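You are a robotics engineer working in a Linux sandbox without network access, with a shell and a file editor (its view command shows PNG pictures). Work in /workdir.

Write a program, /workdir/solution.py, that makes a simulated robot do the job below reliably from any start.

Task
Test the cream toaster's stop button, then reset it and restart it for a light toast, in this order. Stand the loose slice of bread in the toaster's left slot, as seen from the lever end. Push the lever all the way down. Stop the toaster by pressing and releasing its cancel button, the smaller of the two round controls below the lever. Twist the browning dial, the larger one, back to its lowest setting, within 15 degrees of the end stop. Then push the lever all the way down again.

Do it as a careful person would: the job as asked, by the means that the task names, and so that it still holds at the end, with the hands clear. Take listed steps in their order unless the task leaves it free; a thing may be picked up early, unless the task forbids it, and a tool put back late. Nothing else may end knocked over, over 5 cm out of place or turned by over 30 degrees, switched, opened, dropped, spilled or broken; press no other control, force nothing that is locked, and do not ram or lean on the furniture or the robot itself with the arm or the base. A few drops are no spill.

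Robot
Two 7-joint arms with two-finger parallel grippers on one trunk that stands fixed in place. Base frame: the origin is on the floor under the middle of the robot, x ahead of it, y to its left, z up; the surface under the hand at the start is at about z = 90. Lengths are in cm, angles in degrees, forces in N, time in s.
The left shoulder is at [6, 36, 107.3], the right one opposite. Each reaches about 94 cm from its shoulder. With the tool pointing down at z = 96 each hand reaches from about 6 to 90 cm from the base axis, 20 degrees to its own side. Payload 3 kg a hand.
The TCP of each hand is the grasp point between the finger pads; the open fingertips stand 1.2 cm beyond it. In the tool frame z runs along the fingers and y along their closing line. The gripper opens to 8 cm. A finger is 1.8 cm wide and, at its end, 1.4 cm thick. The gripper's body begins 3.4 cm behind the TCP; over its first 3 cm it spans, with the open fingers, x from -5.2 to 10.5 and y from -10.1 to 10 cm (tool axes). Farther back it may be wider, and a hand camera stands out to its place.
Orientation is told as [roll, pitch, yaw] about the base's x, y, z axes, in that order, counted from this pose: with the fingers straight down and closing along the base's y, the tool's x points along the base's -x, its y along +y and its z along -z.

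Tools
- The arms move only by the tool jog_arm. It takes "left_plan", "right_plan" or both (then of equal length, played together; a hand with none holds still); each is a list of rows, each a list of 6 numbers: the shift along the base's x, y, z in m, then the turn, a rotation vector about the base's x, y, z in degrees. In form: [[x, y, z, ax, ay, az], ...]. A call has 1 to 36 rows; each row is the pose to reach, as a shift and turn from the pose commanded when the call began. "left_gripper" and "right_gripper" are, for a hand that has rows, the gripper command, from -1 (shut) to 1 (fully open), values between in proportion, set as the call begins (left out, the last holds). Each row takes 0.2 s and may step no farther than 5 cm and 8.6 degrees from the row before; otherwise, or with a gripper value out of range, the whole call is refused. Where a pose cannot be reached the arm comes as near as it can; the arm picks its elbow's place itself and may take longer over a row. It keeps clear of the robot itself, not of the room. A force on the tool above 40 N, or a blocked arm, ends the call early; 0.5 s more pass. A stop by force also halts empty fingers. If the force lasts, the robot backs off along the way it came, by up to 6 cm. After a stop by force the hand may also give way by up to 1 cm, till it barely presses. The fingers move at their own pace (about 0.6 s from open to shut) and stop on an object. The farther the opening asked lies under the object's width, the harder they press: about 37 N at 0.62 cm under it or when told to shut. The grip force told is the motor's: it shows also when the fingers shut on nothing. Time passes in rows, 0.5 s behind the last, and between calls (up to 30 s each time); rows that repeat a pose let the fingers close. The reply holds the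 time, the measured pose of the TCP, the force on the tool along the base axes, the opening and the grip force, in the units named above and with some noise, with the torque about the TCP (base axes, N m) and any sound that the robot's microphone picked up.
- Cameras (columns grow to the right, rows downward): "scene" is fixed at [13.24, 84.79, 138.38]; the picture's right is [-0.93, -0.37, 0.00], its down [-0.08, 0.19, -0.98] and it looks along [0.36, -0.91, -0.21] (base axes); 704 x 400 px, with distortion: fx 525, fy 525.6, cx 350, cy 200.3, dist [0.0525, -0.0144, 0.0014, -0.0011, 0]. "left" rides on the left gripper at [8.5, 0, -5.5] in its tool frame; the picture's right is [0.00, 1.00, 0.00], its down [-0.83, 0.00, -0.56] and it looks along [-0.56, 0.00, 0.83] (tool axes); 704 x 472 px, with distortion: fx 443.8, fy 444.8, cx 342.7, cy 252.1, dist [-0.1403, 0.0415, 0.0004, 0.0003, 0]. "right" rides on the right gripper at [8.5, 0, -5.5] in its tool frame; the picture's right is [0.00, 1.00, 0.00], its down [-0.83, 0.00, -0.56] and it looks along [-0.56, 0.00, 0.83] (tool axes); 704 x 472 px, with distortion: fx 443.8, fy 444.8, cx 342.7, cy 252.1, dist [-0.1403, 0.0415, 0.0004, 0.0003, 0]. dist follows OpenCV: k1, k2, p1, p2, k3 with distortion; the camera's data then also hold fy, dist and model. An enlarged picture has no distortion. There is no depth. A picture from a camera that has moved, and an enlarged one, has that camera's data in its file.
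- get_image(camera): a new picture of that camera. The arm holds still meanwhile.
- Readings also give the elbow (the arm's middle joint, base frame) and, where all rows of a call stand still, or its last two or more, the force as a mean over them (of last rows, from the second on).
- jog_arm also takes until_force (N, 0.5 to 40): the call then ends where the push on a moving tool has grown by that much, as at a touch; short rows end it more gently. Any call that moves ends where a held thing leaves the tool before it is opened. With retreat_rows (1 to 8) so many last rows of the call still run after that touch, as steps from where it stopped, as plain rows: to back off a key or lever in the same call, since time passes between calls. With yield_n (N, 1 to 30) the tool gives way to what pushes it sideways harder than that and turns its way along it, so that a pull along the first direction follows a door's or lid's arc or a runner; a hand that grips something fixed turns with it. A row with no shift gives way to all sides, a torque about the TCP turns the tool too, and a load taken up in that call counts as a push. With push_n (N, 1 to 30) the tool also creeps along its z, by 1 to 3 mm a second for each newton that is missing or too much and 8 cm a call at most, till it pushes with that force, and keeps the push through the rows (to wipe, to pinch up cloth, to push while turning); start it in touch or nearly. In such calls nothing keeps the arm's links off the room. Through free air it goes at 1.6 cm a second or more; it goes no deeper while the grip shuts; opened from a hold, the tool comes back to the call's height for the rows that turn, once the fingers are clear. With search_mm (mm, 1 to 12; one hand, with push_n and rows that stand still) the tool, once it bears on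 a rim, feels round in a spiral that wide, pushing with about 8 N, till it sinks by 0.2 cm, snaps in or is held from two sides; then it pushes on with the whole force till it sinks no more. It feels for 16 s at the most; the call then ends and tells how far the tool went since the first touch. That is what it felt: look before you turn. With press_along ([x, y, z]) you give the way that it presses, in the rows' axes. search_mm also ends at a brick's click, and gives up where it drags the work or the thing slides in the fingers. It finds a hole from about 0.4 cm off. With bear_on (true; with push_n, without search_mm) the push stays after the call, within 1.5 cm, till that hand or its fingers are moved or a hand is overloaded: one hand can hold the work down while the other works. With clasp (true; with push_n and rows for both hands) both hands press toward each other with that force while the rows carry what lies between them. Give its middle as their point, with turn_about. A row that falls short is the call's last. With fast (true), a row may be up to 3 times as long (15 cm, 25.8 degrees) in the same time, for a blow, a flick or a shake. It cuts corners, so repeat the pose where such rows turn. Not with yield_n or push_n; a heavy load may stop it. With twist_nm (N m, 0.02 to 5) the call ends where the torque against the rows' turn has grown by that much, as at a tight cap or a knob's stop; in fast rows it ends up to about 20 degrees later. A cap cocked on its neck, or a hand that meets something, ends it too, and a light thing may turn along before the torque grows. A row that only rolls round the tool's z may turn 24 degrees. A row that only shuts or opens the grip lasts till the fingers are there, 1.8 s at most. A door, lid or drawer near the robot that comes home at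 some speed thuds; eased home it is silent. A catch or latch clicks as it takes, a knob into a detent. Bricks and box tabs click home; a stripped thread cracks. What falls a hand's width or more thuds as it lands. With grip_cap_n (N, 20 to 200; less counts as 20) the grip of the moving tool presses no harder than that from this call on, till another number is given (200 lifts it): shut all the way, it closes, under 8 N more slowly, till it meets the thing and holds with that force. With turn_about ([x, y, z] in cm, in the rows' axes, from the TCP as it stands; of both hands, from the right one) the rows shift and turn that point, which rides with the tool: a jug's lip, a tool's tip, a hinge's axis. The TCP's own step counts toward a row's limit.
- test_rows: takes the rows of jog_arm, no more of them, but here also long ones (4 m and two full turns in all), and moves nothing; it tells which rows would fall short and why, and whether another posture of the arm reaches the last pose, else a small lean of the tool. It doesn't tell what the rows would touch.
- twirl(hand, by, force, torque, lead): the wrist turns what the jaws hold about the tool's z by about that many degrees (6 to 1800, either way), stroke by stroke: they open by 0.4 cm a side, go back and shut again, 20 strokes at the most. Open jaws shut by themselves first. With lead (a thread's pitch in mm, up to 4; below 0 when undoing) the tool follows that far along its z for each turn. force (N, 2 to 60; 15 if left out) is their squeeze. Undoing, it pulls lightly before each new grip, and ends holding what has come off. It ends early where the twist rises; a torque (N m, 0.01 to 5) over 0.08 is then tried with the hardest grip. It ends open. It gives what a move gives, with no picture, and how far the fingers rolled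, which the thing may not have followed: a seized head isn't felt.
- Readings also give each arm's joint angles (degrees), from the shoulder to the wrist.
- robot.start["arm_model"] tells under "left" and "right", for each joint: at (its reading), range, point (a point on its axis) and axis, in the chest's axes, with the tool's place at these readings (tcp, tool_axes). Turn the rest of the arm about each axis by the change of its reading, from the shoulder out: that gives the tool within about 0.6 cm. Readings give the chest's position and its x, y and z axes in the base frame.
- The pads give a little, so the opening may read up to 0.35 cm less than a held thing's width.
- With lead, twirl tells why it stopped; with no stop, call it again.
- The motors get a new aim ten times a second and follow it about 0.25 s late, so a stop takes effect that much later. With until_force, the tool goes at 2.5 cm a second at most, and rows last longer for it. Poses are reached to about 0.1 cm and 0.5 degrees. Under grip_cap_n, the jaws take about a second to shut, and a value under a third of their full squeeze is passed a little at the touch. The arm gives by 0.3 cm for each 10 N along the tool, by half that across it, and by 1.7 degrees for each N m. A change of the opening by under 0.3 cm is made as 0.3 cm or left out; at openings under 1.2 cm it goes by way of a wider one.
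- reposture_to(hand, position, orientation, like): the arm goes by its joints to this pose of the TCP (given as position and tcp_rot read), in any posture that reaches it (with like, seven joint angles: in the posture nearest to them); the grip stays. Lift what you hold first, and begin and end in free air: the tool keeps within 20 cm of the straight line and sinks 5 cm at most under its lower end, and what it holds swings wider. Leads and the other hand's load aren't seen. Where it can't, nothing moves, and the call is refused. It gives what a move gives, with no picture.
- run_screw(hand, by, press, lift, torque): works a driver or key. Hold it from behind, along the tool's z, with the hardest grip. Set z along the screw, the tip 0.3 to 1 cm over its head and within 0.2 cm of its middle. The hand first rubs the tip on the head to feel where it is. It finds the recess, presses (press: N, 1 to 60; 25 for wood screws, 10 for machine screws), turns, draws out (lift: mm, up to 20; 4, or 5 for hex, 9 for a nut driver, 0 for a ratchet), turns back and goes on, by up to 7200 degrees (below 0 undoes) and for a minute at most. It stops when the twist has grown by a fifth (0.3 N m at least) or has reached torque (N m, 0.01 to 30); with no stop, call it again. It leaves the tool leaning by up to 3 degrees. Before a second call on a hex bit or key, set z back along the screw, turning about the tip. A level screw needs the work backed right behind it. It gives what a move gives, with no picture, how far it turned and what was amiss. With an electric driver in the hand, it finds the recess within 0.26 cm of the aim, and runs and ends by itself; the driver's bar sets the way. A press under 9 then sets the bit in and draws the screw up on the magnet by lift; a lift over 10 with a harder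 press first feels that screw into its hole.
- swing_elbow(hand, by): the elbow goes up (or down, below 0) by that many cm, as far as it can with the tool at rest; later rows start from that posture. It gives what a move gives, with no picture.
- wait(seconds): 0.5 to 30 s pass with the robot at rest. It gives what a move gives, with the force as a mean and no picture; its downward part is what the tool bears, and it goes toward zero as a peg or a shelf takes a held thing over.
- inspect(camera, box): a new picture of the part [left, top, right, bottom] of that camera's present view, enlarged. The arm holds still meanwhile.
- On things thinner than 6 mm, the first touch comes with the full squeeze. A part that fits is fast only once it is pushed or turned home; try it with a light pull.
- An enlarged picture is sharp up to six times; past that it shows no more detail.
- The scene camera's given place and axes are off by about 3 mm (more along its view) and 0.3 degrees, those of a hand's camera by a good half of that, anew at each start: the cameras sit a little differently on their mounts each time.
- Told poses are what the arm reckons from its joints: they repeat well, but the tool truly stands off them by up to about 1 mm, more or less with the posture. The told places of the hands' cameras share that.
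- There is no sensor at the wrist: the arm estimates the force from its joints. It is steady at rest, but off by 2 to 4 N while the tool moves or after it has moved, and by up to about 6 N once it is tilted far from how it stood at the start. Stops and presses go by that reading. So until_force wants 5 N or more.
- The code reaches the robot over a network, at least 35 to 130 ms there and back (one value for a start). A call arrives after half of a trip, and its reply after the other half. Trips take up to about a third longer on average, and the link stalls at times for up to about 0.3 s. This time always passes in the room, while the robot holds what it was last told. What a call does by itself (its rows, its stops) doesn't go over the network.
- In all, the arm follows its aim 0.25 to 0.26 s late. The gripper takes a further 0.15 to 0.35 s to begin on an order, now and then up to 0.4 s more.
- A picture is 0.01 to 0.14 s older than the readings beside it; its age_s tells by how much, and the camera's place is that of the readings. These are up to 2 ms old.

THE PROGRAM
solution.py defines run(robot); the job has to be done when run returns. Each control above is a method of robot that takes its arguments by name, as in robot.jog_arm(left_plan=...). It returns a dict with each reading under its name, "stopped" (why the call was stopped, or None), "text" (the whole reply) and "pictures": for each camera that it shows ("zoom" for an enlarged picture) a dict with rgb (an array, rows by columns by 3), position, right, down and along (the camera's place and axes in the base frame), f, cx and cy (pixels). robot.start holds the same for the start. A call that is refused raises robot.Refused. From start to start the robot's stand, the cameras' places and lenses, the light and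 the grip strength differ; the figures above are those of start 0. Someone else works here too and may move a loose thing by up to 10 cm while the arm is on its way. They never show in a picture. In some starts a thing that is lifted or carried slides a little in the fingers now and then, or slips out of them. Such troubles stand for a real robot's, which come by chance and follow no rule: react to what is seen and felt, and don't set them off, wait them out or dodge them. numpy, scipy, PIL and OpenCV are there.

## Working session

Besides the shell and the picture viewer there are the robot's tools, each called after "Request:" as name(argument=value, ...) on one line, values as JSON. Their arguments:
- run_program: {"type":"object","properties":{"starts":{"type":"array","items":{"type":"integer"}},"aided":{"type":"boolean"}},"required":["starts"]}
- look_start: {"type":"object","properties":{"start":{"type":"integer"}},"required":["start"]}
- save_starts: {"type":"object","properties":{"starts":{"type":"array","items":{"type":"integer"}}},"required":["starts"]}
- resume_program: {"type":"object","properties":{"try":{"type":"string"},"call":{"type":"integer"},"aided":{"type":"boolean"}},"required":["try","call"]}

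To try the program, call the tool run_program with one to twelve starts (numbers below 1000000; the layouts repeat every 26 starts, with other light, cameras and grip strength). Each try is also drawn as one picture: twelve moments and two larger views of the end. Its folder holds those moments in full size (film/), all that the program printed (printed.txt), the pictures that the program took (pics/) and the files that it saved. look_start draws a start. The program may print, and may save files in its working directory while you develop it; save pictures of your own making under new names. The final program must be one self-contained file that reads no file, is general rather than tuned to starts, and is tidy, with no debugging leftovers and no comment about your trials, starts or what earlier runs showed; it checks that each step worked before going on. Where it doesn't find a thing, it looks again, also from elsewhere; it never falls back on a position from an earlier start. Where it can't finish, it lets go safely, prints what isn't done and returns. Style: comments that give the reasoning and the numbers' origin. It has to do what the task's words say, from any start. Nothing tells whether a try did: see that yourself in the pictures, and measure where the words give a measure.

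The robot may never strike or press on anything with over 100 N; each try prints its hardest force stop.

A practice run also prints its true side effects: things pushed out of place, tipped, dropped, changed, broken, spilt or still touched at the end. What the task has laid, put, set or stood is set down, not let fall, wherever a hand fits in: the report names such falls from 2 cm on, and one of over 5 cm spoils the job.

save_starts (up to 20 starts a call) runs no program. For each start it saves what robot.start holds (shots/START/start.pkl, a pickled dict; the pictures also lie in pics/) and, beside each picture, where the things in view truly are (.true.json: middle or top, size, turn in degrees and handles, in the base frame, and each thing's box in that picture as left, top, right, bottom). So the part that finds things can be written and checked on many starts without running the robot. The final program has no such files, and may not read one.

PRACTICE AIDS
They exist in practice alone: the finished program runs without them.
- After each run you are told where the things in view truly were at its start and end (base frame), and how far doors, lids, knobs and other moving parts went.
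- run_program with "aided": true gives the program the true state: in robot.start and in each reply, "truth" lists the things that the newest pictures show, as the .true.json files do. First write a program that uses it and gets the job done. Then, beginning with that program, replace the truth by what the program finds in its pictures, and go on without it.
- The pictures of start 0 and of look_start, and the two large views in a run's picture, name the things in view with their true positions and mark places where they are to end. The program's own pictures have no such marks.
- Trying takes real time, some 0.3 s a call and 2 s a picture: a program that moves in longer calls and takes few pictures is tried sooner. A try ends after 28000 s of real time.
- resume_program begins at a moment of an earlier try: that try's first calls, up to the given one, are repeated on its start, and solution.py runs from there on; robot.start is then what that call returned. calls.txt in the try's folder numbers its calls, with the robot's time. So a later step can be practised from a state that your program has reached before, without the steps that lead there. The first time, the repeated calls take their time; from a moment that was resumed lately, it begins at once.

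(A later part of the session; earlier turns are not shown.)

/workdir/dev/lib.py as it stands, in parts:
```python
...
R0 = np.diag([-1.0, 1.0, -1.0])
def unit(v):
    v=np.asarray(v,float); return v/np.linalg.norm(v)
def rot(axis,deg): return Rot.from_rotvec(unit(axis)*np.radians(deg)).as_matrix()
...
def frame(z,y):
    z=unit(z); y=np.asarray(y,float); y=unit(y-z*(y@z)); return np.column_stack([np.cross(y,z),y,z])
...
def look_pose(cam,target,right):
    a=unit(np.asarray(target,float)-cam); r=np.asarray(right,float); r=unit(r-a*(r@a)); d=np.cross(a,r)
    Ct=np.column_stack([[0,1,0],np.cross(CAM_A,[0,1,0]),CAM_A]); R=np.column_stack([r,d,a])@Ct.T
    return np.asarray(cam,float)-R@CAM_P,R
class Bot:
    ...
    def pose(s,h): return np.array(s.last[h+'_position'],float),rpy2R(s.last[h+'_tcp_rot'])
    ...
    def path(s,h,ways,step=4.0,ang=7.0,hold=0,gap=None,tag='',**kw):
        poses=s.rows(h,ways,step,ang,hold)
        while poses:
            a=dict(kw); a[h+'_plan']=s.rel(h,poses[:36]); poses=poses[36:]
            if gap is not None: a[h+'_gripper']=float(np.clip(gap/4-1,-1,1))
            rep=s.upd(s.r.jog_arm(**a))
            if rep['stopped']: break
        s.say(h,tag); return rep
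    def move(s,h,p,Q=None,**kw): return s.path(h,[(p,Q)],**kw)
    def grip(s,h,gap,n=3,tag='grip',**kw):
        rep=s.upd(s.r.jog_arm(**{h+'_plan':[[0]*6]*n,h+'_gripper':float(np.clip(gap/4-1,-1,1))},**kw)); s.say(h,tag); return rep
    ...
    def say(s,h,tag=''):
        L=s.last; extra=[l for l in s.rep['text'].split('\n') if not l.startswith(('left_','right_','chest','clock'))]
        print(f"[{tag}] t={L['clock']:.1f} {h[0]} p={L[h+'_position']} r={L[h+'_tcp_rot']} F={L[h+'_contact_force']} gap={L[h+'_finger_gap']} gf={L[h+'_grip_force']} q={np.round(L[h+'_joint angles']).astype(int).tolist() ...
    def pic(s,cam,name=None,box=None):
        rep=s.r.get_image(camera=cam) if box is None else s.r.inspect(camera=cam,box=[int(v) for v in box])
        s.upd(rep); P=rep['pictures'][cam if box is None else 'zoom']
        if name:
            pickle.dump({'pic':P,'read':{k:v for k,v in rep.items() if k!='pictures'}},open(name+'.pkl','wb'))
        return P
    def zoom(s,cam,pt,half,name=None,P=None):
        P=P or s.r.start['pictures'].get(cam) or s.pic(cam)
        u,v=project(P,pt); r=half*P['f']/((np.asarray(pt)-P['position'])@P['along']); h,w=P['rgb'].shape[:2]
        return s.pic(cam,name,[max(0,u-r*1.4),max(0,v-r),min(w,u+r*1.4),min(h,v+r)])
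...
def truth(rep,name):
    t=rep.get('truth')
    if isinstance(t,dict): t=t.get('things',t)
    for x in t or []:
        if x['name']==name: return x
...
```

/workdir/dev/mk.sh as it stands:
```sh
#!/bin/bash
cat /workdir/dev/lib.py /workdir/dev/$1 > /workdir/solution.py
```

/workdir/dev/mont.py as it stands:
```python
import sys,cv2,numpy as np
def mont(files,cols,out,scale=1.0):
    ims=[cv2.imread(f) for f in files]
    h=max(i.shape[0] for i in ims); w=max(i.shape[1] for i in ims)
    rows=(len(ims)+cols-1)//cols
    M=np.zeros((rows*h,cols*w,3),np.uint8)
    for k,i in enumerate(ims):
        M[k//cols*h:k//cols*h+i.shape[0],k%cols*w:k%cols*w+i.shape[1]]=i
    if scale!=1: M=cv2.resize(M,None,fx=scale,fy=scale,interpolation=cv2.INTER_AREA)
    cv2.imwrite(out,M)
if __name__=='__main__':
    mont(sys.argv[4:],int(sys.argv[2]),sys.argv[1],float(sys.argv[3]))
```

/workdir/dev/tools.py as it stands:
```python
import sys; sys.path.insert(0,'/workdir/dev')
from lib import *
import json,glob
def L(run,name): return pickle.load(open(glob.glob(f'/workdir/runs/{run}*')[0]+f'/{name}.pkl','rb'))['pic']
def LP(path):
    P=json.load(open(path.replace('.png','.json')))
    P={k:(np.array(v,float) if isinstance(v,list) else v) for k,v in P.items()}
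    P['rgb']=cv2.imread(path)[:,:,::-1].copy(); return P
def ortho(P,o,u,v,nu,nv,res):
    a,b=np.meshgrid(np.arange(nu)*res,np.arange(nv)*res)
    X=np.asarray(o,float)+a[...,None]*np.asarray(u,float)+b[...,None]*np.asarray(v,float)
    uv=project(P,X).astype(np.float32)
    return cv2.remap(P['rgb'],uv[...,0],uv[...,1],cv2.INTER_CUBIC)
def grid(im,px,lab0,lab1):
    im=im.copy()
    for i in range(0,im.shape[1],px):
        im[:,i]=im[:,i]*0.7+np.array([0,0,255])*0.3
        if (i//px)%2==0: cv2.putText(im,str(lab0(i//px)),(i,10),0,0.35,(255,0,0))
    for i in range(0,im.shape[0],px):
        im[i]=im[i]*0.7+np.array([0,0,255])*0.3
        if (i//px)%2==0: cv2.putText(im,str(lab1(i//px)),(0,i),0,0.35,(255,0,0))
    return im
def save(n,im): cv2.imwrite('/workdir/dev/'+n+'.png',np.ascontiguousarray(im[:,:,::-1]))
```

Request:
run_program(starts=[1], aided=true)

```text
start 1: the program ran to its end; ended at 10 s after 10 calls; force stops 0; side effects: toaster lever was not taken as far as it goes; picture: runs/004_start1/film.png
truly, at the start (base frame, cm): slice of bread middle [57.9, -30.0, 91.7]; toaster lever middle [83.1, -5.0, 102.6], slid to -0.0 (shut 0.0, open 7.6); toaster cancel button middle [72.5, -2.0, 93.8], slid to -0.0 (shut 0.0, open 0.2); toaster browning dial middle [72.2, -8.0, 93.8], turned to 100.0 degrees (shut 0.0, open 250.0); pie plate middle [58.0, -30.0, 91.2], turned -90.0 degrees; kernel cup middle [56.4, 20.2, 93.0], turned -120.0 degrees; bag of bread middle [87.7, -45.2, 96.3], turned -80.0 degrees
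truly, at the end (base frame, cm): slice of bread middle [57.9, -30.0, 91.7]; toaster lever middle [83.1, -5.0, 102.6], slid to -0.0 (shut 0.0, open 7.6); toaster cancel button middle [72.5, -2.0, 93.8], slid to -0.0 (shut 0.0, open 0.2); toaster browning dial middle [72.2, -8.0, 93.8], turned to 100.0 degrees (shut 0.0, open 250.0); pie plate middle [58.0, -30.0, 91.2], turned -90.0 degrees; kernel cup middle [56.4, 20.2, 93.0], turned -120.0 degrees; toaster middle [86.2, -5.0, 99.5], turned -90.0 degrees; pan cupboard drawer middle [64.4, -10.2, 74.7], slid to 0.0 (shut 0.0, open 37.4)
truly, parts that move: toaster lever slides from 0 (shut) to 76 (open) mm: -0 at the start, -0 to -0 on the way, -0 at the end; toaster cancel button slides from 0 (shut) to 2 (open) mm: -0 at the start, -0 to -0 on the way, -0 at the end; toaster browning dial turns from 0 (shut) to 250 (open) degrees: 100 at the start, 100 to 100 on the way, 100 at the end; pan cupboard drawer slides from 0 (shut) to 374 (open) mm: 0 at the start, 0 to 0 on the way, 0 at the end
[] t=0.9 l p=[48.04, 15.99, 129.99] r=[-0.2, 0.0, 0.0] F=[-1.0, -0.3, 0.0] gap=8.02 gf=0.1 q=[24, -15, 1, 101, 0, 94, 25]  left joints allow a turn about the tool's z of: [240.0, -90.0]
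[left] t=4.4 l p=[49.99, 6.03, 123.52] r=[0.4, -41.3, -90.1] F=[0.5, 1.5, -0.4] gap=8.02 gf=0.0 q=[45, -17, -18, 122, 36, 60, -78]  left joints allow a turn about the tool's z of: [190.0, -200.0]
[r] t=6.1 r p=[49.96, -21.93, 112.03] r=[-0.2, 0.0, -0.1] F=[0.4, 0.2, 1.9] gap=8.02 gf=0.1 q=[7, -17, 10, 130, 3, 67, 15]  right joints allow a turn about the tool's z of: [110.0, -230.0]
[r] t=9.4 r p=[50.12, -18.05, 111.97] r=[0.4, 0.0, 90.4] F=[1.5, -0.4, 1.2] gap=8.02 gf=0.1 q=[18, -14, 3, 127, 1, 68, -69]  right joints allow a turn about the tool's z of: [190.0, -140.0]
```

```bash
cd /workdir; python3 - <<'E'
import sys; sys.path.insert(0,'/workdir/dev')
from tools import *
a=grid(ortho(L('004','side_xz'),[37,-22,126],[1,0,0],[0,0,-1],800,640,0.025),40,lambda i:-13+i,lambda i:14-i)
b=grid(ortho(L('004','side_yz'),[39,-18,126],[1,0,0],[0,0,-1],880,640,0.025),40,lambda i:-11+i,lambda i:14-i)
c=grid(ortho(L('004','side_xzz'),[46,-17,114.5],[1,0,0],[0,0,-1],800,400,0.01),50,lambda i:-4+i/2,lambda i:2.5-i/2)
d=grid(ortho(L('004','side_yzz'),[50.1,-18,114.5],[1,0,0],[0,0,-1],880,400,0.01),50,lambda i:i/2,lambda i:2.5-i/2)
save('m1',np.vstack([np.hstack([a,b]),np.hstack([c,d])]))
E
```

```text
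(no output)
```

View /workdir/dev/m1.png

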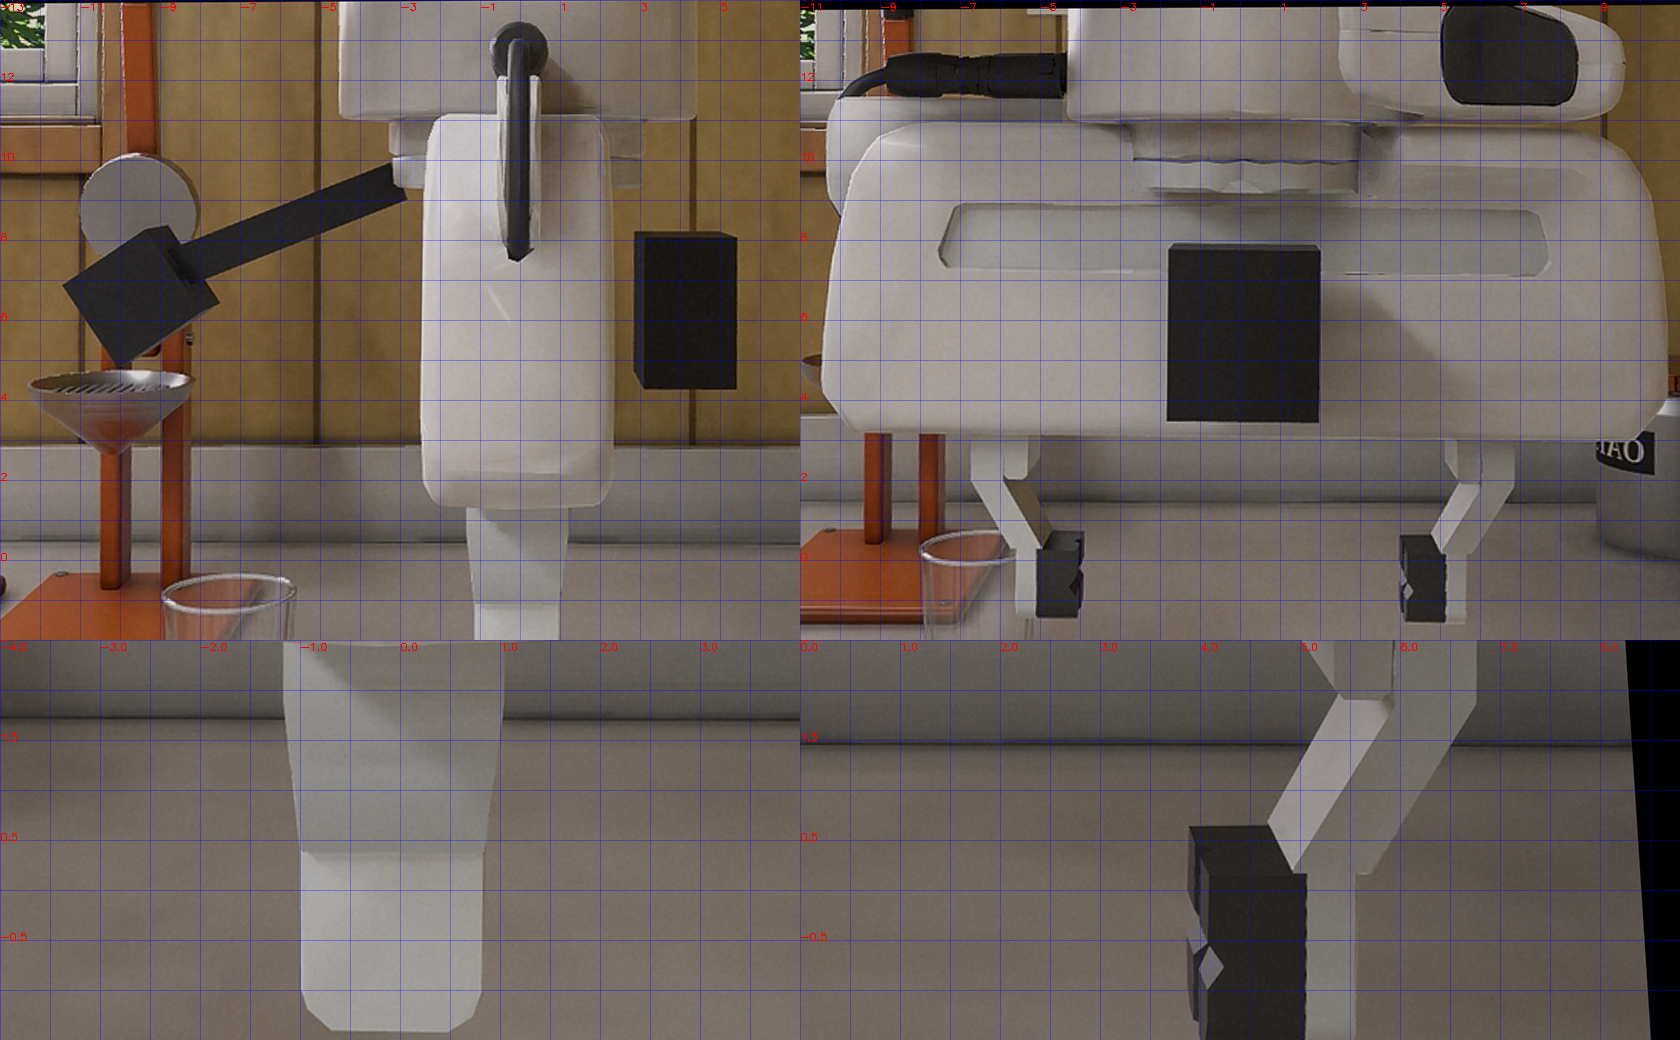

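```bash
cd /workdir; cat >> dev/lib.py <<'E'
def tb(b,tag=''):
    t=truth(b.rep,'slice of bread'); pl=truth(b.rep,'pie plate')
    print('   TRUTH',tag,t and (t['centre'],t.get('corners'),t.get('top_z')),'plate',pl and (pl['centre'],pl.get('tilt')))
def snap(b,pt,half=9,tag=''):
    b.zoom('scene',pt,half); tb(b,tag)
E
cat > dev/e3.py <<'E'
def run(robot):
    b=Bot(robot); C=[56,-30,93]
    b.move('left',[40,25,132])
    b.move('right',[64.8,-30,100],R0,gap=0,tag='above'); snap(b,C)
    b.move('right',[64.8,-30,93.2],step=1,until_force=6,tag='down'); snap(b,C)
    for x,z in [(63.5,92.7),(62,92.3),(60.5,92.2),(59,92.2),(57.5,92.2)]:
        b.move('right',[x,-30,z],R0,step=0.5,hold=2,tag='push'); snap(b,C)
    b.move('right',[58.5,-30,105],R0); snap(b,C)
    b.pic('right')
E
dev/mk.sh e3.py
```

```text
(no output)
```

Request:
run_program(starts=[1], aided=true)

```text
start 1: the program ran to its end; ended at 18 s after 18 calls; force stops 0; side effects: toaster lever was not taken as far as it goes; picture: runs/005_start1/film.png
truly, at the start (base frame, cm): slice of bread middle [57.9, -30.0, 91.7]; toaster lever middle [83.1, -5.0, 102.6], slid to -0.0 (shut 0.0, open 7.6); toaster cancel button middle [72.5, -2.0, 93.8], slid to -0.0 (shut 0.0, open 0.2); toaster browning dial middle [72.2, -8.0, 93.8], turned to 100.0 degrees (shut 0.0, open 250.0); pie plate middle [58.0, -30.0, 91.2], turned -90.0 degrees; kernel cup middle [56.4, 20.2, 93.0], turned -120.0 degrees; bag of bread middle [87.7, -45.2, 96.3], turned -80.0 degrees
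truly, at the end (base frame, cm): slice of bread middle [51.0, -29.7, 92.5]; toaster lever middle [83.1, -5.0, 102.6], slid to -0.0 (shut 0.0, open 7.6); toaster cancel button middle [72.5, -2.0, 93.8], slid to -0.0 (shut 0.0, open 0.2); toaster browning dial middle [72.2, -8.0, 93.8], turned to 100.0 degrees (shut 0.0, open 250.0); pie plate middle [57.8, -30.0, 91.2], turned -90.0 degrees; bag of bread middle [87.7, -45.2, 96.3], turned -80.0 degrees; pan cupboard drawer middle [64.4, -10.2, 74.7], slid to 0.0 (shut 0.0, open 37.4); toaster middle [86.2, -5.0, 99.5], turned -90.0 degrees; kernel cup middle [56.4, 20.2, 93.0], turned -120.0 degrees
truly, parts that move: toaster lever slides from 0 (shut) to 76 (open) mm: -0 at the start, -0 to -0 on the way, -0 at the end; toaster cancel button slides from 0 (shut) to 2 (open) mm: -0 at the start, -0 to -0 on the way, -0 at the end; toaster browning dial turns from 0 (shut) to 250 (open) degrees: 100 at the start, 100 to 100 on the way, 100 at the end; pan cupboard drawer slides from 0 (shut) to 374 (open) mm: 0 at the start, 0 to 0 on the way, 0 at the end
e now lies on the row's line, as far along as the tool got right joints allow a turn about the tool's z of: [120.0, -250.0] | stopped in row 7 (right hand): the force on the tool changed by as much as was asked; the commanded pose now lies on the row's line, as far along as the tool got
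   TRUTH  ([57.9, -30.0, 91.7], [[62.9, -34.6, 92.1], [61.8, -24.5, 92.0], [52.3, -26.2, 92.0], [53.0, -34.8, 92.0]], 92.9) plate ([58.0, -30.0, 91.2], 0)
[push] t=9.2 r p=[63.49, -30.01, 92.85] r=[0.1, -0.1, 0.0] F=[1.3, -1.0, 6.4] gap=0.0 gf=33.4 q=[3, 16, 3, 121, -1, 44, 7]  right joints allow a turn about the tool's z of: [120.0, -250.0]
   TRUTH  ([56.9, -29.9, 91.7], [[61.8, -34.6, 91.7], [60.9, -24.4, 91.8], [51.4, -26.0, 92.5], [52.0, -34.7, 92.3]], 93.3) plate ([57.9, -30.0, 91.2], 0)
[push] t=11.0 r p=[61.99, -29.96, 92.02] r=[0.2, 0.2, 0.0] F=[1.1, 0.2, 2.3] gap=0.0 gf=33.1 q=[3, 14, 3, 124, -1, 42, 7]  right joints allow a turn about the tool's z of: [120.0, -250.0]
   TRUTH  ([55.5, -29.8, 91.9], [[60.3, -34.6, 91.2], [59.5, -24.3, 91.6], [50.0, -25.8, 93.0], [50.6, -34.5, 92.8]], 93.9) plate ([57.8, -30.0, 91.2], 0)
[push] t=12.8 r p=[60.51, -30.01, 92.22] r=[0.2, 0.1, 0.0] F=[0.7, 0.7, 0.9] gap=0.0 gf=32.7 q=[3, 12, 3, 127, -1, 41, 7]  right joints allow a turn about the tool's z of: [110.0, -220.0]
   TRUTH  ([54.1, -29.8, 92.1], [[58.7, -34.6, 91.8], [58.2, -24.4, 91.5], [48.8, -25.7, 93.4], [49.1, -34.4, 93.3]], 94.3) plate ([57.8, -30.0, 91.2], 0)
[push] t=14.6 r p=[59.02, -30.04, 92.21] r=[-0.2, -0.2, 0.0] F=[0.5, 0.6, 1.6] gap=0.0 gf=32.8 q=[3, 10, 3, 130, -1, 40, 7]  right joints allow a turn about the tool's z of: [110.0, -220.0]
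   TRUTH  ([52.6, -29.7, 92.4], [[57.3, -34.5, 91.8], [56.8, -24.3, 91.6], [47.3, -25.6, 93.3], [47.6, -34.3, 93.3]], 94.3) plate ([57.8, -30.0, 91.2], 0)
[push] t=16.3 r p=[57.45, -29.98, 92.17] r=[-0.2, -0.2, 0.0] F=[1.3, 0.3, -0.4] gap=0.0 gf=33.4 q=[4, 8, 3, 133, -1, 39, 7]  right joints allow a turn about the tool's z of: [110.0, -220.0]
   TRUTH  ([51.0, -29.7, 92.5], [[55.6, -34.5, 92.0], [55.3, -24.4, 92.4], [45.6, -25.4, 92.6], [46.1, -34.4, 92.8]], 93.7) plate ([57.8, -30.0, 91.2], 0)
[] t=17.7 r p=[58.44, -30.0, 105.1] r=[0.2, 0.2, 0.0] F=[0.6, 1.0, 0.2] gap=0.0 gf=32.8 q=[3, -2, 3, 124, 0, 58, 6]  right joints allow a turn about the tool's z of: [110.0, -210.0]
   TRUTH  ([51.0, -29.7, 92.5], [[55.6, -34.6, 91.9], [55.3, -24.4, 92.4], [45.6, -25.4, 92.4], [45.8, -34.1, 92.7]], 93.7) plate ([57.8, -30.0, 91.2], 0)
```

```bash
cd /workdir; cat > dev/v.sh <<'E'
#!/bin/bash
# montage of a run's own pictures: v.sh RUNPREFIX cols scale [glob]
cd /workdir; d=$(ls -d runs/$1* | head -1)
python3 dev/mont.py dev/m1.png $2 $3 $(ls $d/pics/${4:-*}.png | grep -v '/000_')
E
chmod +x dev/v.sh; dev/v.sh 005 3 0.7; sed -i "s/extra=\[l for l in s.rep\['text'\].split('\\\\n') if not l.startswith(('left_','right_','chest','clock'))\]/extra=[l for l in s.rep['text'].split('\\\\n') if not l.startswith(('left_','right_','chest','clock','left joints','right joints','stopped'))]/; s/s.rep\['stopped'\] or ''/(s.rep['stopped'] or '')[:75]/" dev/lib.py; grep -n "extra" dev/lib.py | cut -c1-250; head -5 runs/005*/printed.txt | cut -c1-300
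```

```text
51:        L=s.last; extra=[l for l in s.rep['text'].split('\n') if not l.startswith(('left_','right_','chest','clock','left joints','right joints','stopped'))]
52:        print(f"[{tag}] t={L['clock']:.1f} {h[0]} p={L[h+'_position']} r={L[h+'_tcp_rot']} F={L[h+'_contact_force']} gap={L[h+'_finger_gap']} gf={L[h+'_grip_force']} q={np.round(L[h+'_joint angles']).astype(int).tolist()}",(s.rep['stopped'] or '')
[] t=1.6 l p=[40.08, 24.99, 131.94] r=[-0.1, 0.0, 0.0] F=[0.5, 0.0, -0.9] gap=8.02 gf=0.0 q=[22, -32, -3, 113, -1, 99, 20]  left joints allow a turn about the tool's z of: [310.0, -110.0]
[above] t=3.5 r p=[64.78, -29.91, 100.06] r=[-0.2, 0.0, 0.0] F=[0.4, 1.4, 1.1] gap=0.0 gf=33.2 q=[3, 12, 3, 114, -1, 54, 7]  right joints allow a turn about the tool's z of: [110.0, -220.0]
   TRUTH  ([57.9, -30.0, 91.7], [[62.8, -34.6, 92.1], [61.8, -24.5, 92.0], [52.3, -26.2, 92.0], [53.0, -34.8, 92.0]], 92.9) plate ([58.0, -30.0, 91.2], 0)
[down] t=7.4 r p=[64.82, -30.07, 93.5] r=[-0.2, -0.1, 0.0] F=[-0.4, -0.3, 3.6] gap=0.0 gf=33.1 q=[3, 17, 3, 117, -1, 46, 7] stopped in row 7 (right hand): the force on the tool changed by as much as was asked; the commanded pose now lies on the row's line, as far along as the tool got right joints a
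   TRUTH  ([57.9, -30.0, 91.7], [[62.9, -34.6, 92.1], [61.8, -24.5, 92.0], [52.3, -26.2, 92.0], [53.0, -34.8, 92.0]], 92.9) plate ([58.0, -30.0, 91.2], 0)
```

View /workdir/dev/m1.png

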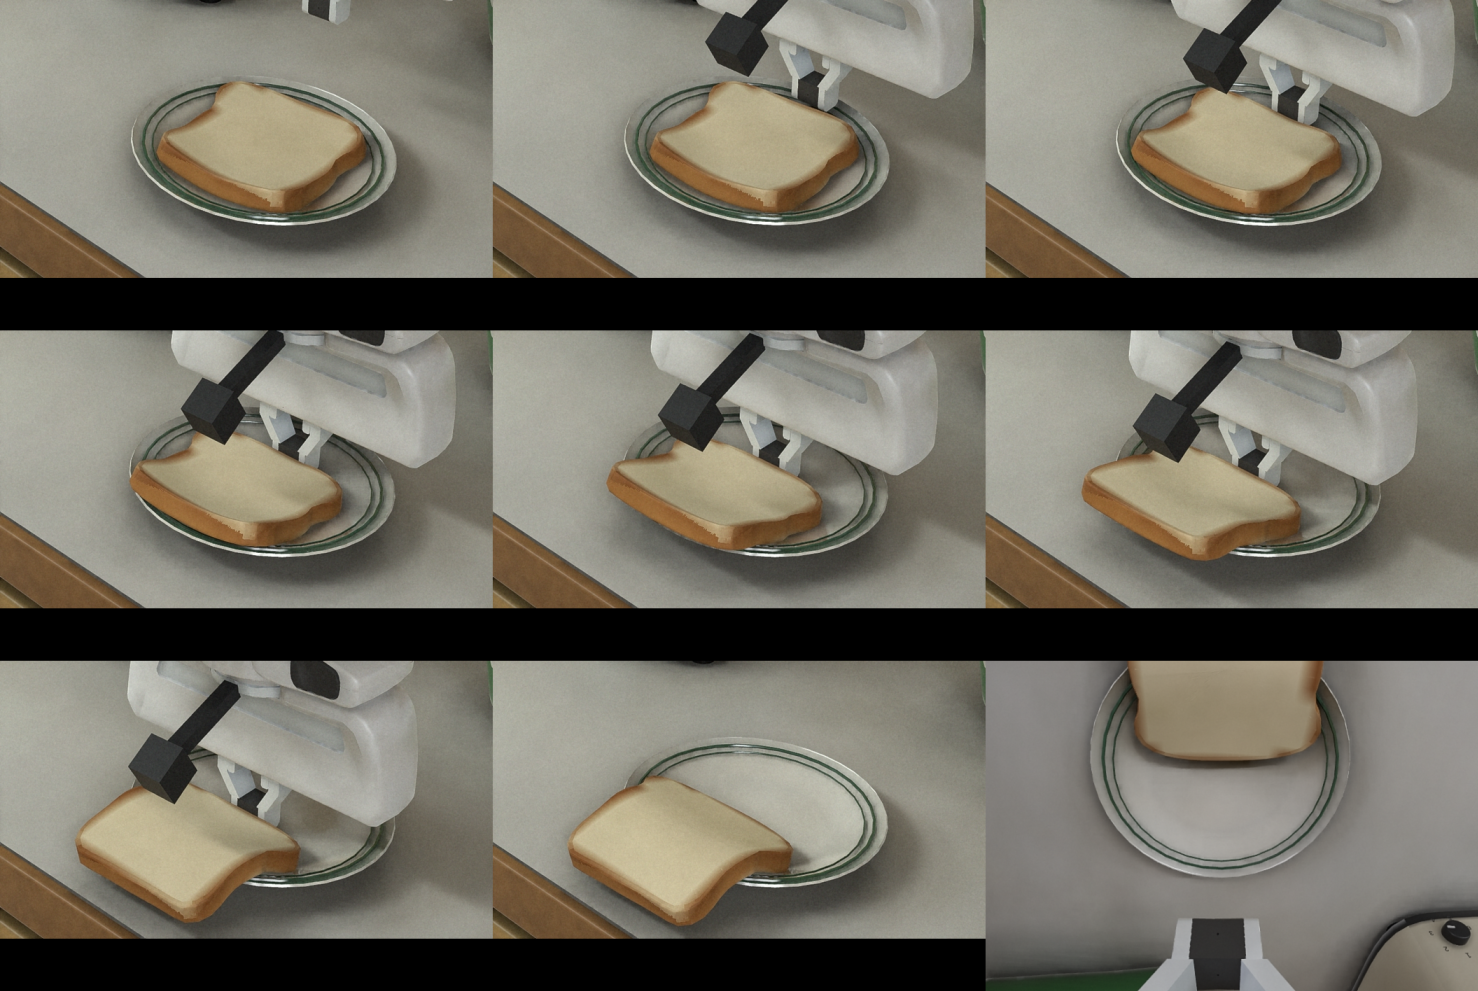

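```bash
cd /workdir; cat >> dev/lib.py <<'E'
def scoop_frame(n,phi,theta,side):
    """n: inward horizontal normal of the edge; the tool comes phi off it; side=+1: tool azimuth = n turned by -phi"""
    n=unit([n[0],n[1],0]); zh=rot([0,0,1],-side*phi)@n; x=rot([0,0,1],side*90)@zh
    z=zh*np.sin(np.radians(theta))+np.array([0,0,-np.cos(np.radians(theta))])
    c=zh*np.cos(np.radians(theta))+np.array([0,0,np.sin(np.radians(theta))])
    return np.column_stack([x,np.cross(z,x),z]),zh,c
E
cat > dev/e4.py <<'E'
def run(robot):
    b=Bot(robot); C=[58,-33,93]
    b.move('left',[40,25,132])
    Q=rot([0,0,1],-90)@R0
    b.move('right',[58,-27.6,97],Q,gap=2.0,tag='above')
    for z in [93.6,93.2,92.8]:
        b.move('right',[58,-27.6,z],Q,step=1,hold=4,tag='down'); snap(b,C)
    for y in [-29.5,-31.5,-33.0]:
        b.move('right',[58,y,92.8],Q,step=0.5,hold=2,tag='drag'); snap(b,C)
    b.move('right',[58,-33,100],Q); snap(b,C)
    b.move('right',*look_pose([52,-36,116],[58,-34,92],[0,1,0])); b.pic('right','after'); tb(b)
E
dev/mk.sh e4.py
```

```text
(no output)
```

Request:
run_program(starts=[1], aided=true)

```text
start 1: the program ran to its end; ended at 20 s after 18 calls; force stops 0; side effects: toaster lever was not taken as far as it goes; picture: runs/006_start1/film.png
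truly, at the start (base frame, cm): slice of bread middle [57.9, -30.0, 91.7]; toaster lever middle [83.1, -5.0, 102.6], slid to -0.0 (shut 0.0, open 7.6); toaster cancel button middle [72.5, -2.0, 93.8], slid to -0.0 (shut 0.0, open 0.2); toaster browning dial middle [72.2, -8.0, 93.8], turned to 100.0 degrees (shut 0.0, open 250.0); pie plate middle [58.0, -30.0, 91.2], turned -90.0 degrees; kernel cup middle [56.4, 20.2, 93.0], turned -120.0 degrees; bag of bread middle [87.7, -45.2, 96.3], turned -80.0 degrees
truly, at the end (base frame, cm): slice of bread middle [57.9, -35.0, 92.4]; toaster lever middle [83.1, -5.0, 102.6], slid to -0.0 (shut 0.0, open 7.6); toaster cancel button middle [72.5, -2.0, 93.8], slid to -0.0 (shut 0.0, open 0.2); toaster browning dial middle [72.2, -8.0, 93.8], turned to 100.0 degrees (shut 0.0, open 250.0); pie plate middle [58.0, -30.0, 91.2], turned -90.0 degrees; bag of bread middle [87.7, -45.2, 96.3], turned -80.0 degrees; pan cupboard drawer middle [64.4, -10.2, 74.7], slid to 0.0 (shut 0.0, open 37.4); toaster middle [86.2, -5.0, 99.5], turned -90.0 degrees; kernel cup middle [56.4, 20.2, 93.0], turned -120.0 degrees
truly, parts that move: toaster lever slides from 0 (shut) to 76 (open) mm: -0 at the start, -0 to -0 on the way, -0 at the end; toaster cancel button slides from 0 (shut) to 2 (open) mm: -0 at the start, -0 to -0 on the way, -0 at the end; toaster browning dial turns from 0 (shut) to 250 (open) degrees: 100 at the start, 100 to 100 on the way, 100 at the end; pan cupboard drawer slides from 0 (shut) to 374 (open) mm: 0 at the start, 0 to 0 on the way, 0 at the end
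6 l p=[40.05, 25.03, 131.91] r=[-0.1, 0.0, 0.0] F=[0.4, 0.1, -0.9] gap=8.02 gf=0.0 q=[22, -32, -3, 113, -1, 99, 19]  
[above] t=4.7 r p=[57.98, -27.59, 97.02] r=[0.0, 0.0, -90.1] F=[0.6, -0.3, 0.6] gap=1.98 gf=0.0 q=[-1, 4, 10, 130, -1, 46, 100]  
[down] t=6.8 r p=[57.95, -27.58, 93.64] r=[0.0, 0.0, -89.9] F=[0.5, -0.2, 1.6] gap=1.98 gf=0.0 q=[0, 7, 10, 131, -2, 42, 100]  
   TRUTH  ([57.9, -30.0, 91.7], [[62.8, -34.6, 92.1], [61.8, -24.5, 92.0], [52.3, -26.2, 92.0], [53.0, -34.8, 92.0]], 92.9) plate ([58.0, -30.0, 91.2], 0)
[down] t=8.4 r p=[58.03, -27.64, 93.23] r=[0.0, 0.0, -89.9] F=[0.0, 0.1, 2.2] gap=1.98 gf=0.0 q=[0, 8, 10, 131, -2, 41, 100]  
   TRUTH  ([57.9, -30.1, 91.7], [[62.8, -34.6, 92.1], [61.8, -24.5, 92.0], [52.3, -26.2, 92.1], [53.0, -34.8, 92.0]], 92.9) plate ([58.0, -30.0, 91.2], 0)
[down] t=10.0 r p=[58.04, -27.57, 92.88] r=[0.0, 0.0, -89.9] F=[0.5, -1.1, 4.3] gap=1.98 gf=0.0 q=[0, 8, 10, 131, -2, 41, 101]  
   TRUTH  ([57.9, -30.0, 91.6], [[62.8, -34.6, 92.1], [62.4, -25.0, 91.7], [52.3, -26.2, 92.1], [53.0, -34.8, 91.9]], 92.9) plate ([58.0, -30.0, 91.2], 0)
[drag] t=11.8 r p=[58.05, -29.38, 92.79] r=[0.0, 0.0, -90.3] F=[-0.2, 1.3, 4.2] gap=1.98 gf=0.4 q=[-1, 8, 9, 132, -2, 40, 99]  
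   TRUTH  ([57.9, -31.6, 91.8], [[63.2, -35.8, 92.3], [62.4, -26.6, 91.4], [52.3, -27.7, 91.7], [52.9, -36.3, 92.5]], 93.5) plate ([58.0, -30.0, 91.2], 0)
[drag] t=13.8 r p=[57.93, -31.54, 92.75] r=[-0.1, 0.1, -89.8] F=[1.5, 2.5, 3.4] gap=1.98 gf=0.1 q=[-3, 8, 8, 132, -1, 40, 96]  
   TRUTH  ([57.9, -33.7, 92.0], [[63.1, -37.7, 93.0], [62.3, -28.6, 91.3], [52.2, -29.8, 91.6], [52.9, -38.2, 93.3]], 94.3) plate ([58.0, -30.0, 91.2], 0)
[drag] t=15.4 r p=[57.99, -33.04, 92.8] r=[-0.1, 0.1, -90.2] F=[1.1, 0.5, 2.6] gap=1.98 gf=0.1 q=[-4, 8, 7, 132, -1, 40, 94]  
   TRUTH  ([57.9, -35.1, 92.3], [[63.2, -39.0, 93.4], [62.3, -30.1, 91.8], [52.3, -31.2, 91.6], [52.9, -39.6, 93.6]], 94.6) plate ([58.0, -30.0, 91.2], 0)
[] t=16.4 r p=[58.06, -33.0, 99.93] r=[0.0, 0.1, -90.2] F=[0.6, 0.3, 0.6] gap=1.98 gf=0.0 q=[-4, 0, 7, 129, 0, 50, 94]  
   TRUTH  ([57.9, -35.0, 92.4], [[62.9, -39.5, 93.6], [62.3, -30.0, 91.5], [52.2, -31.3, 91.5], [52.9, -39.7, 93.4]], 94.4) plate ([58.0, -30.0, 91.2], 0)
[] t=19.8 r p=[58.07, -35.27, 107.98] r=[5.2, 19.9, 3.1] F=[-0.6, 2.0, -0.3] gap=1.98 gf=0.0 q=[-6, 8, 6, 105, 3, 87, -3]  
   TRUTH  ([57.9, -35.0, 92.4], [[62.9, -39.5, 93.5], [62.3, -30.0, 91.5], [52.2, -31.3, 91.5], [52.9, -39.7, 93.3]], 94.4) plate ([58.0, -30.0, 91.2], 0)
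```

```bash
cd /workdir; dev/v.sh 006 3 0.7
```

```text
(no output)
```

View /workdir/dev/m1.png

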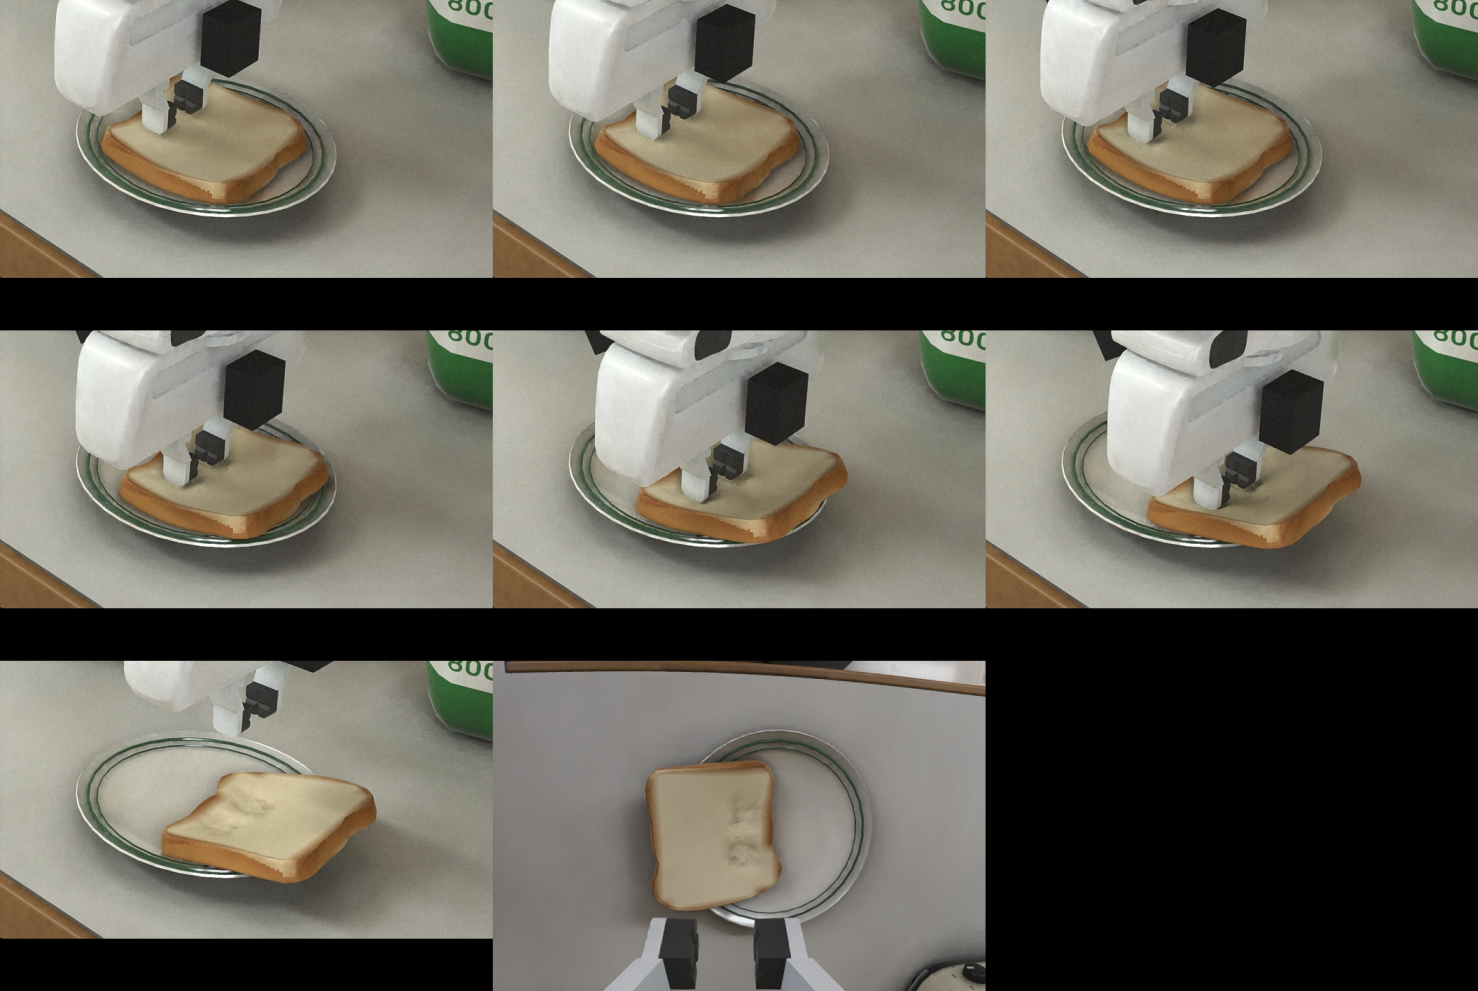

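```bash
cd /workdir; cat > dev/e5.py <<'E'
def plate_z(r): return 90.5+np.clip(0.57*(r-4.6),0,1.9)
def run(robot):
    b=Bot(robot); C=[58,-35,95]; pc=np.array([58,-30,0.]); d=np.array([0,-1.,0]); Z=np.array([0,0,1.])
    b.move('left',[40,25,132])
    def pusher(s,lean):
        Q=rot(np.cross(Z,d),lean)@frame(-Z,np.cross(Z,-d))   # camera leads
        lead=pc+d*s; 
        z=max(plate_z(abs(s)),plate_z(np.hypot(s-1.7,1.2))-1.7*np.sin(np.radians(lean)))+0.25
        return lead+Z*z-Q@[0.9,0,1.2],Q
    p,Q=pusher(-5.4,14); print(Q)
    b.move('right',p+Z*5,Q,gap=0,tag='above')
    b.move('right',p,Q,step=1,until_force=6,tag='down'); snap(b,C)
    b.path('right',[pusher(s,l) for s,l in [(-4.5,14),(-3.5,10),(-2.5,5),(1.1,0)]],step=0.5,tag='push'); snap(b,C)
    p,Q=b.pose('right'); b.move('right',p-d*0.7+Z*8,Q); snap(b,C)
    t=truth(b.rep,'slice of bread'); cs=np.array(t['corners']); e=(cs[0]+cs[3])/2; n=unit(np.cross(cs[0]-cs[3],Z)); n*=np.sign(n@-d)
    Q,zh,c=scoop_frame(n,35,42,1); print(e,n,Q)
    g=5.6; under=e*[1,1,0]+Z*92.5
    tcp=under-Q@[0,0,-0.6]+c*g/2
    b.path('right',[(tcp-n*3+Z*8,Q),(tcp-n*3,Q)],gap=g,tag='pre'); snap(b,C)
    b.move('right',tcp,Q,step=0.6,tag='in'); snap(b,C)
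    tcp=tcp+Z*1.8+n*0.6
    b.move('right',tcp,Q,step=0.5,tag='rise'); snap(b,C)
    b.move('right',tcp-c*0.5,Q,step=0.2,gap=3,tag='close'); snap(b,C)
    for g in (1.8,1.2):
        b.grip('right',g); snap(b,C)
    p,Q=b.pose('right'); Qv=rot([0,1,0],-35)@R0
    b.move('right',p+Z*4+n*2,Q,step=1); snap(b,C+Z*2,11)
    b.move('right',p+Z*12+n*4,Qv,step=1,ang=4); snap(b,C+Z*7,11)
    b.zoom('scene',b.pose('right')[0]-Z*4,8)
E
dev/mk.sh e5.py
cat > dev/short.sh <<'E'
#!/bin/bash
d=$(ls -d /workdir/runs/$1* | head -1); cut -c1-${2:-220} $d/printed.txt
E
chmod +x dev/short.sh
```

```text
(no output)
```

Request:
run_program(starts=[1], aided=true)

```text
start 1: the program ran to its end; ended at 30 s after 25 calls; force stops 0; side effects: toaster lever was not taken as far as it goes; picture: runs/007_start1/film.png
truly, at the start (base frame, cm): slice of bread middle [57.9, -30.0, 91.7]; toaster lever middle [83.1, -5.0, 102.6], slid to -0.0 (shut 0.0, open 7.6); toaster cancel button middle [72.5, -2.0, 93.8], slid to -0.0 (shut 0.0, open 0.2); toaster browning dial middle [72.2, -8.0, 93.8], turned to 100.0 degrees (shut 0.0, open 250.0); pie plate middle [58.0, -30.0, 91.2], turned -90.0 degrees; kernel cup middle [56.4, 20.2, 93.0], turned -120.0 degrees; bag of bread middle [87.7, -45.2, 96.3], turned -80.0 degrees
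truly, at the end (base frame, cm): slice of bread middle [58.8, -30.7, 91.8]; toaster lever middle [83.1, -5.0, 102.6], slid to -0.0 (shut 0.0, open 7.6); toaster cancel button middle [72.5, -2.0, 93.8], slid to -0.0 (shut 0.0, open 0.2); toaster browning dial middle [72.2, -8.0, 93.8], turned to 100.0 degrees (shut 0.0, open 250.0); pie plate middle [58.8, -29.0, 91.2], turned -85.0 degrees; bag of bread middle [87.7, -45.2, 96.3], turned -80.0 degrees; toaster middle [86.2, -5.0, 99.5], turned -90.0 degrees; pan cupboard drawer middle [64.4, -10.2, 74.7], slid to 0.0 (shut 0.0, open 37.4); kernel cup middle [56.4, 20.2, 93.0], turned -120.0 degrees
truly, parts that move: toaster lever slides from 0 (shut) to 76 (open) mm: -0 at the start, -0 to -0 on the way, -0 at the end; toaster cancel button slides from 0 (shut) to 2 (open) mm: -0 at the start, -0 to -0 on the way, -0 at the end; toaster browning dial turns from 0 (shut) to 250 (open) degrees: 100 at the start, 100 to 100 on the way, 100 at the end; pan cupboard drawer slides from 0 (shut) to 374 (open) mm: 0 at the start, 0 to 0 on the way, 0 at the end
.8, -40.3, 92.5], [62.5, -31.0, 91.5], [52.3, -31.7, 91.5], [52.6, -40.3, 92.8]], 93.8) plate ([58.1, -33.6, 91.2], 0)
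[ 57.7  -40.3   92.65] [-0.  1. -0.] [[-0.82  0.43  0.38]
 [ 0.57  0.61  0.55]
 [ 0.    0.67 -0.74]]
[pre] t=16.8 r p=[59.15, -41.31, 93.85] r=[42.2, 0.1, -35.0] F=[-0.4, -1.2, 0.7] gap=5.62 gf=0.0 q=[1, 8, -15, 135, 69, 44, -33]  
   TRUTH  ([57.9, -35.4, 91.9], [[63.0, -39.7, 92.4], [62.5, -30.4, 91.5], [52.3, -31.3, 91.5], [52.7, -39.9, 92.7]], 93.7) plate ([58.1, -33.2, 91.2], 0)
[in] t=18.6 r p=[59.15, -38.26, 94.02] r=[41.6, 0.1, -35.0] F=[0.4, -2.4, 0.4] gap=5.66 gf=0.5 q=[4, 6, -13, 136, 70, 41, -31]  
   TRUTH  ([58.0, -33.4, 91.9], [[63.0, -37.8, 92.4], [62.7, -28.6, 91.5], [52.5, -29.2, 91.6], [52.7, -37.8, 92.8]], 93.7) plate ([58.2, -31.3, 91.2], 0)
[rise] t=20.0 r p=[59.1, -37.77, 95.69] r=[42.1, 0.0, -35.1] F=[0.8, -0.8, -0.9] gap=5.66 gf=0.3 q=[4, 4, -13, 137, 69, 41, -29]  
   TRUTH  ([58.0, -32.9, 92.7], [[63.0, -37.2, 93.7], [62.2, -27.6, 91.9], [52.5, -28.7, 92.0], [52.8, -37.1, 94.2]], 95.2) plate ([58.3, -30.9, 91.8], 7)
[close] t=21.2 r p=[58.91, -37.86, 95.41] r=[42.1, 0.0, -35.1] F=[1.5, 0.0, -0.1] gap=3.08 gf=0.1 q=[4, 4, -13, 137, 69, 41, -30]  
   TRUTH  ([58.4, -31.8, 92.9], [[63.5, -36.0, 93.8], [62.4, -26.4, 91.9], [52.7, -27.8, 92.1], [53.3, -36.2, 94.4]], 95.3) plate ([58.5, -30.1, 92.0], 9)
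[grip] t=22.8 r p=[58.91, -37.87, 95.39] r=[42.1, 0.0, -35.1] F=[1.7, 0.1, 0.0] gap=1.79 gf=0.4 q=[4, 4, -13, 137, 69, 41, -30]  
   TRUTH  ([58.6, -31.3, 93.0], [[63.8, -35.3, 94.0], [62.5, -25.8, 91.9], [52.9, -27.5, 92.2], [53.6, -35.8, 94.6]], 95.5) plate ([58.7, -29.6, 92.1], 10)
[grip] t=24.4 r p=[58.92, -37.89, 95.47] r=[42.1, 0.0, -35.1] F=[1.8, 0.0, 1.1] gap=1.18 gf=0.0 q=[4, 4, -13, 137, 69, 41, -29]  
   TRUTH  ([58.8, -30.7, 91.8], [[64.1, -34.7, 92.3], [63.1, -25.5, 91.5], [53.0, -27.0, 91.6], [53.9, -35.6, 92.6]], 93.5) plate ([58.8, -29.0, 91.2], 0)
[] t=25.9 r p=[58.85, -35.89, 99.44] r=[42.1, 0.0, -35.1] F=[-0.8, -1.1, 1.3] gap=1.18 gf=0.1 q=[5, -2, -12, 138, 64, 40, -22]  
   TRUTH  ([58.8, -30.7, 91.8], [[64.1, -34.7, 92.3], [63.1, -25.5, 91.5], [53.0, -27.0, 91.6], [53.9, -35.6, 92.6]], 93.5) plate ([58.8, -29.0, 91.2], 0)
[] t=29.5 r p=[58.98, -33.84, 107.48] r=[-0.4, -35.1, 0.5] F=[1.3, -2.9, 0.0] gap=1.18 gf=0.2 q=[-7, -14, 10, 148, 2, 11, 1]  
   TRUTH  ([58.8, -30.7, 91.8], [[64.1, -34.7, 92.3], [63.1, -25.5, 91.5], [53.0, -27.0, 91.6], [53.9, -35.6, 92.6]], 93.5) plate ([58.8, -29.0, 91.2], 0)
```

```bash
cd /workdir; dev/v.sh 007 3 0.75
```

```text
(no output)
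```

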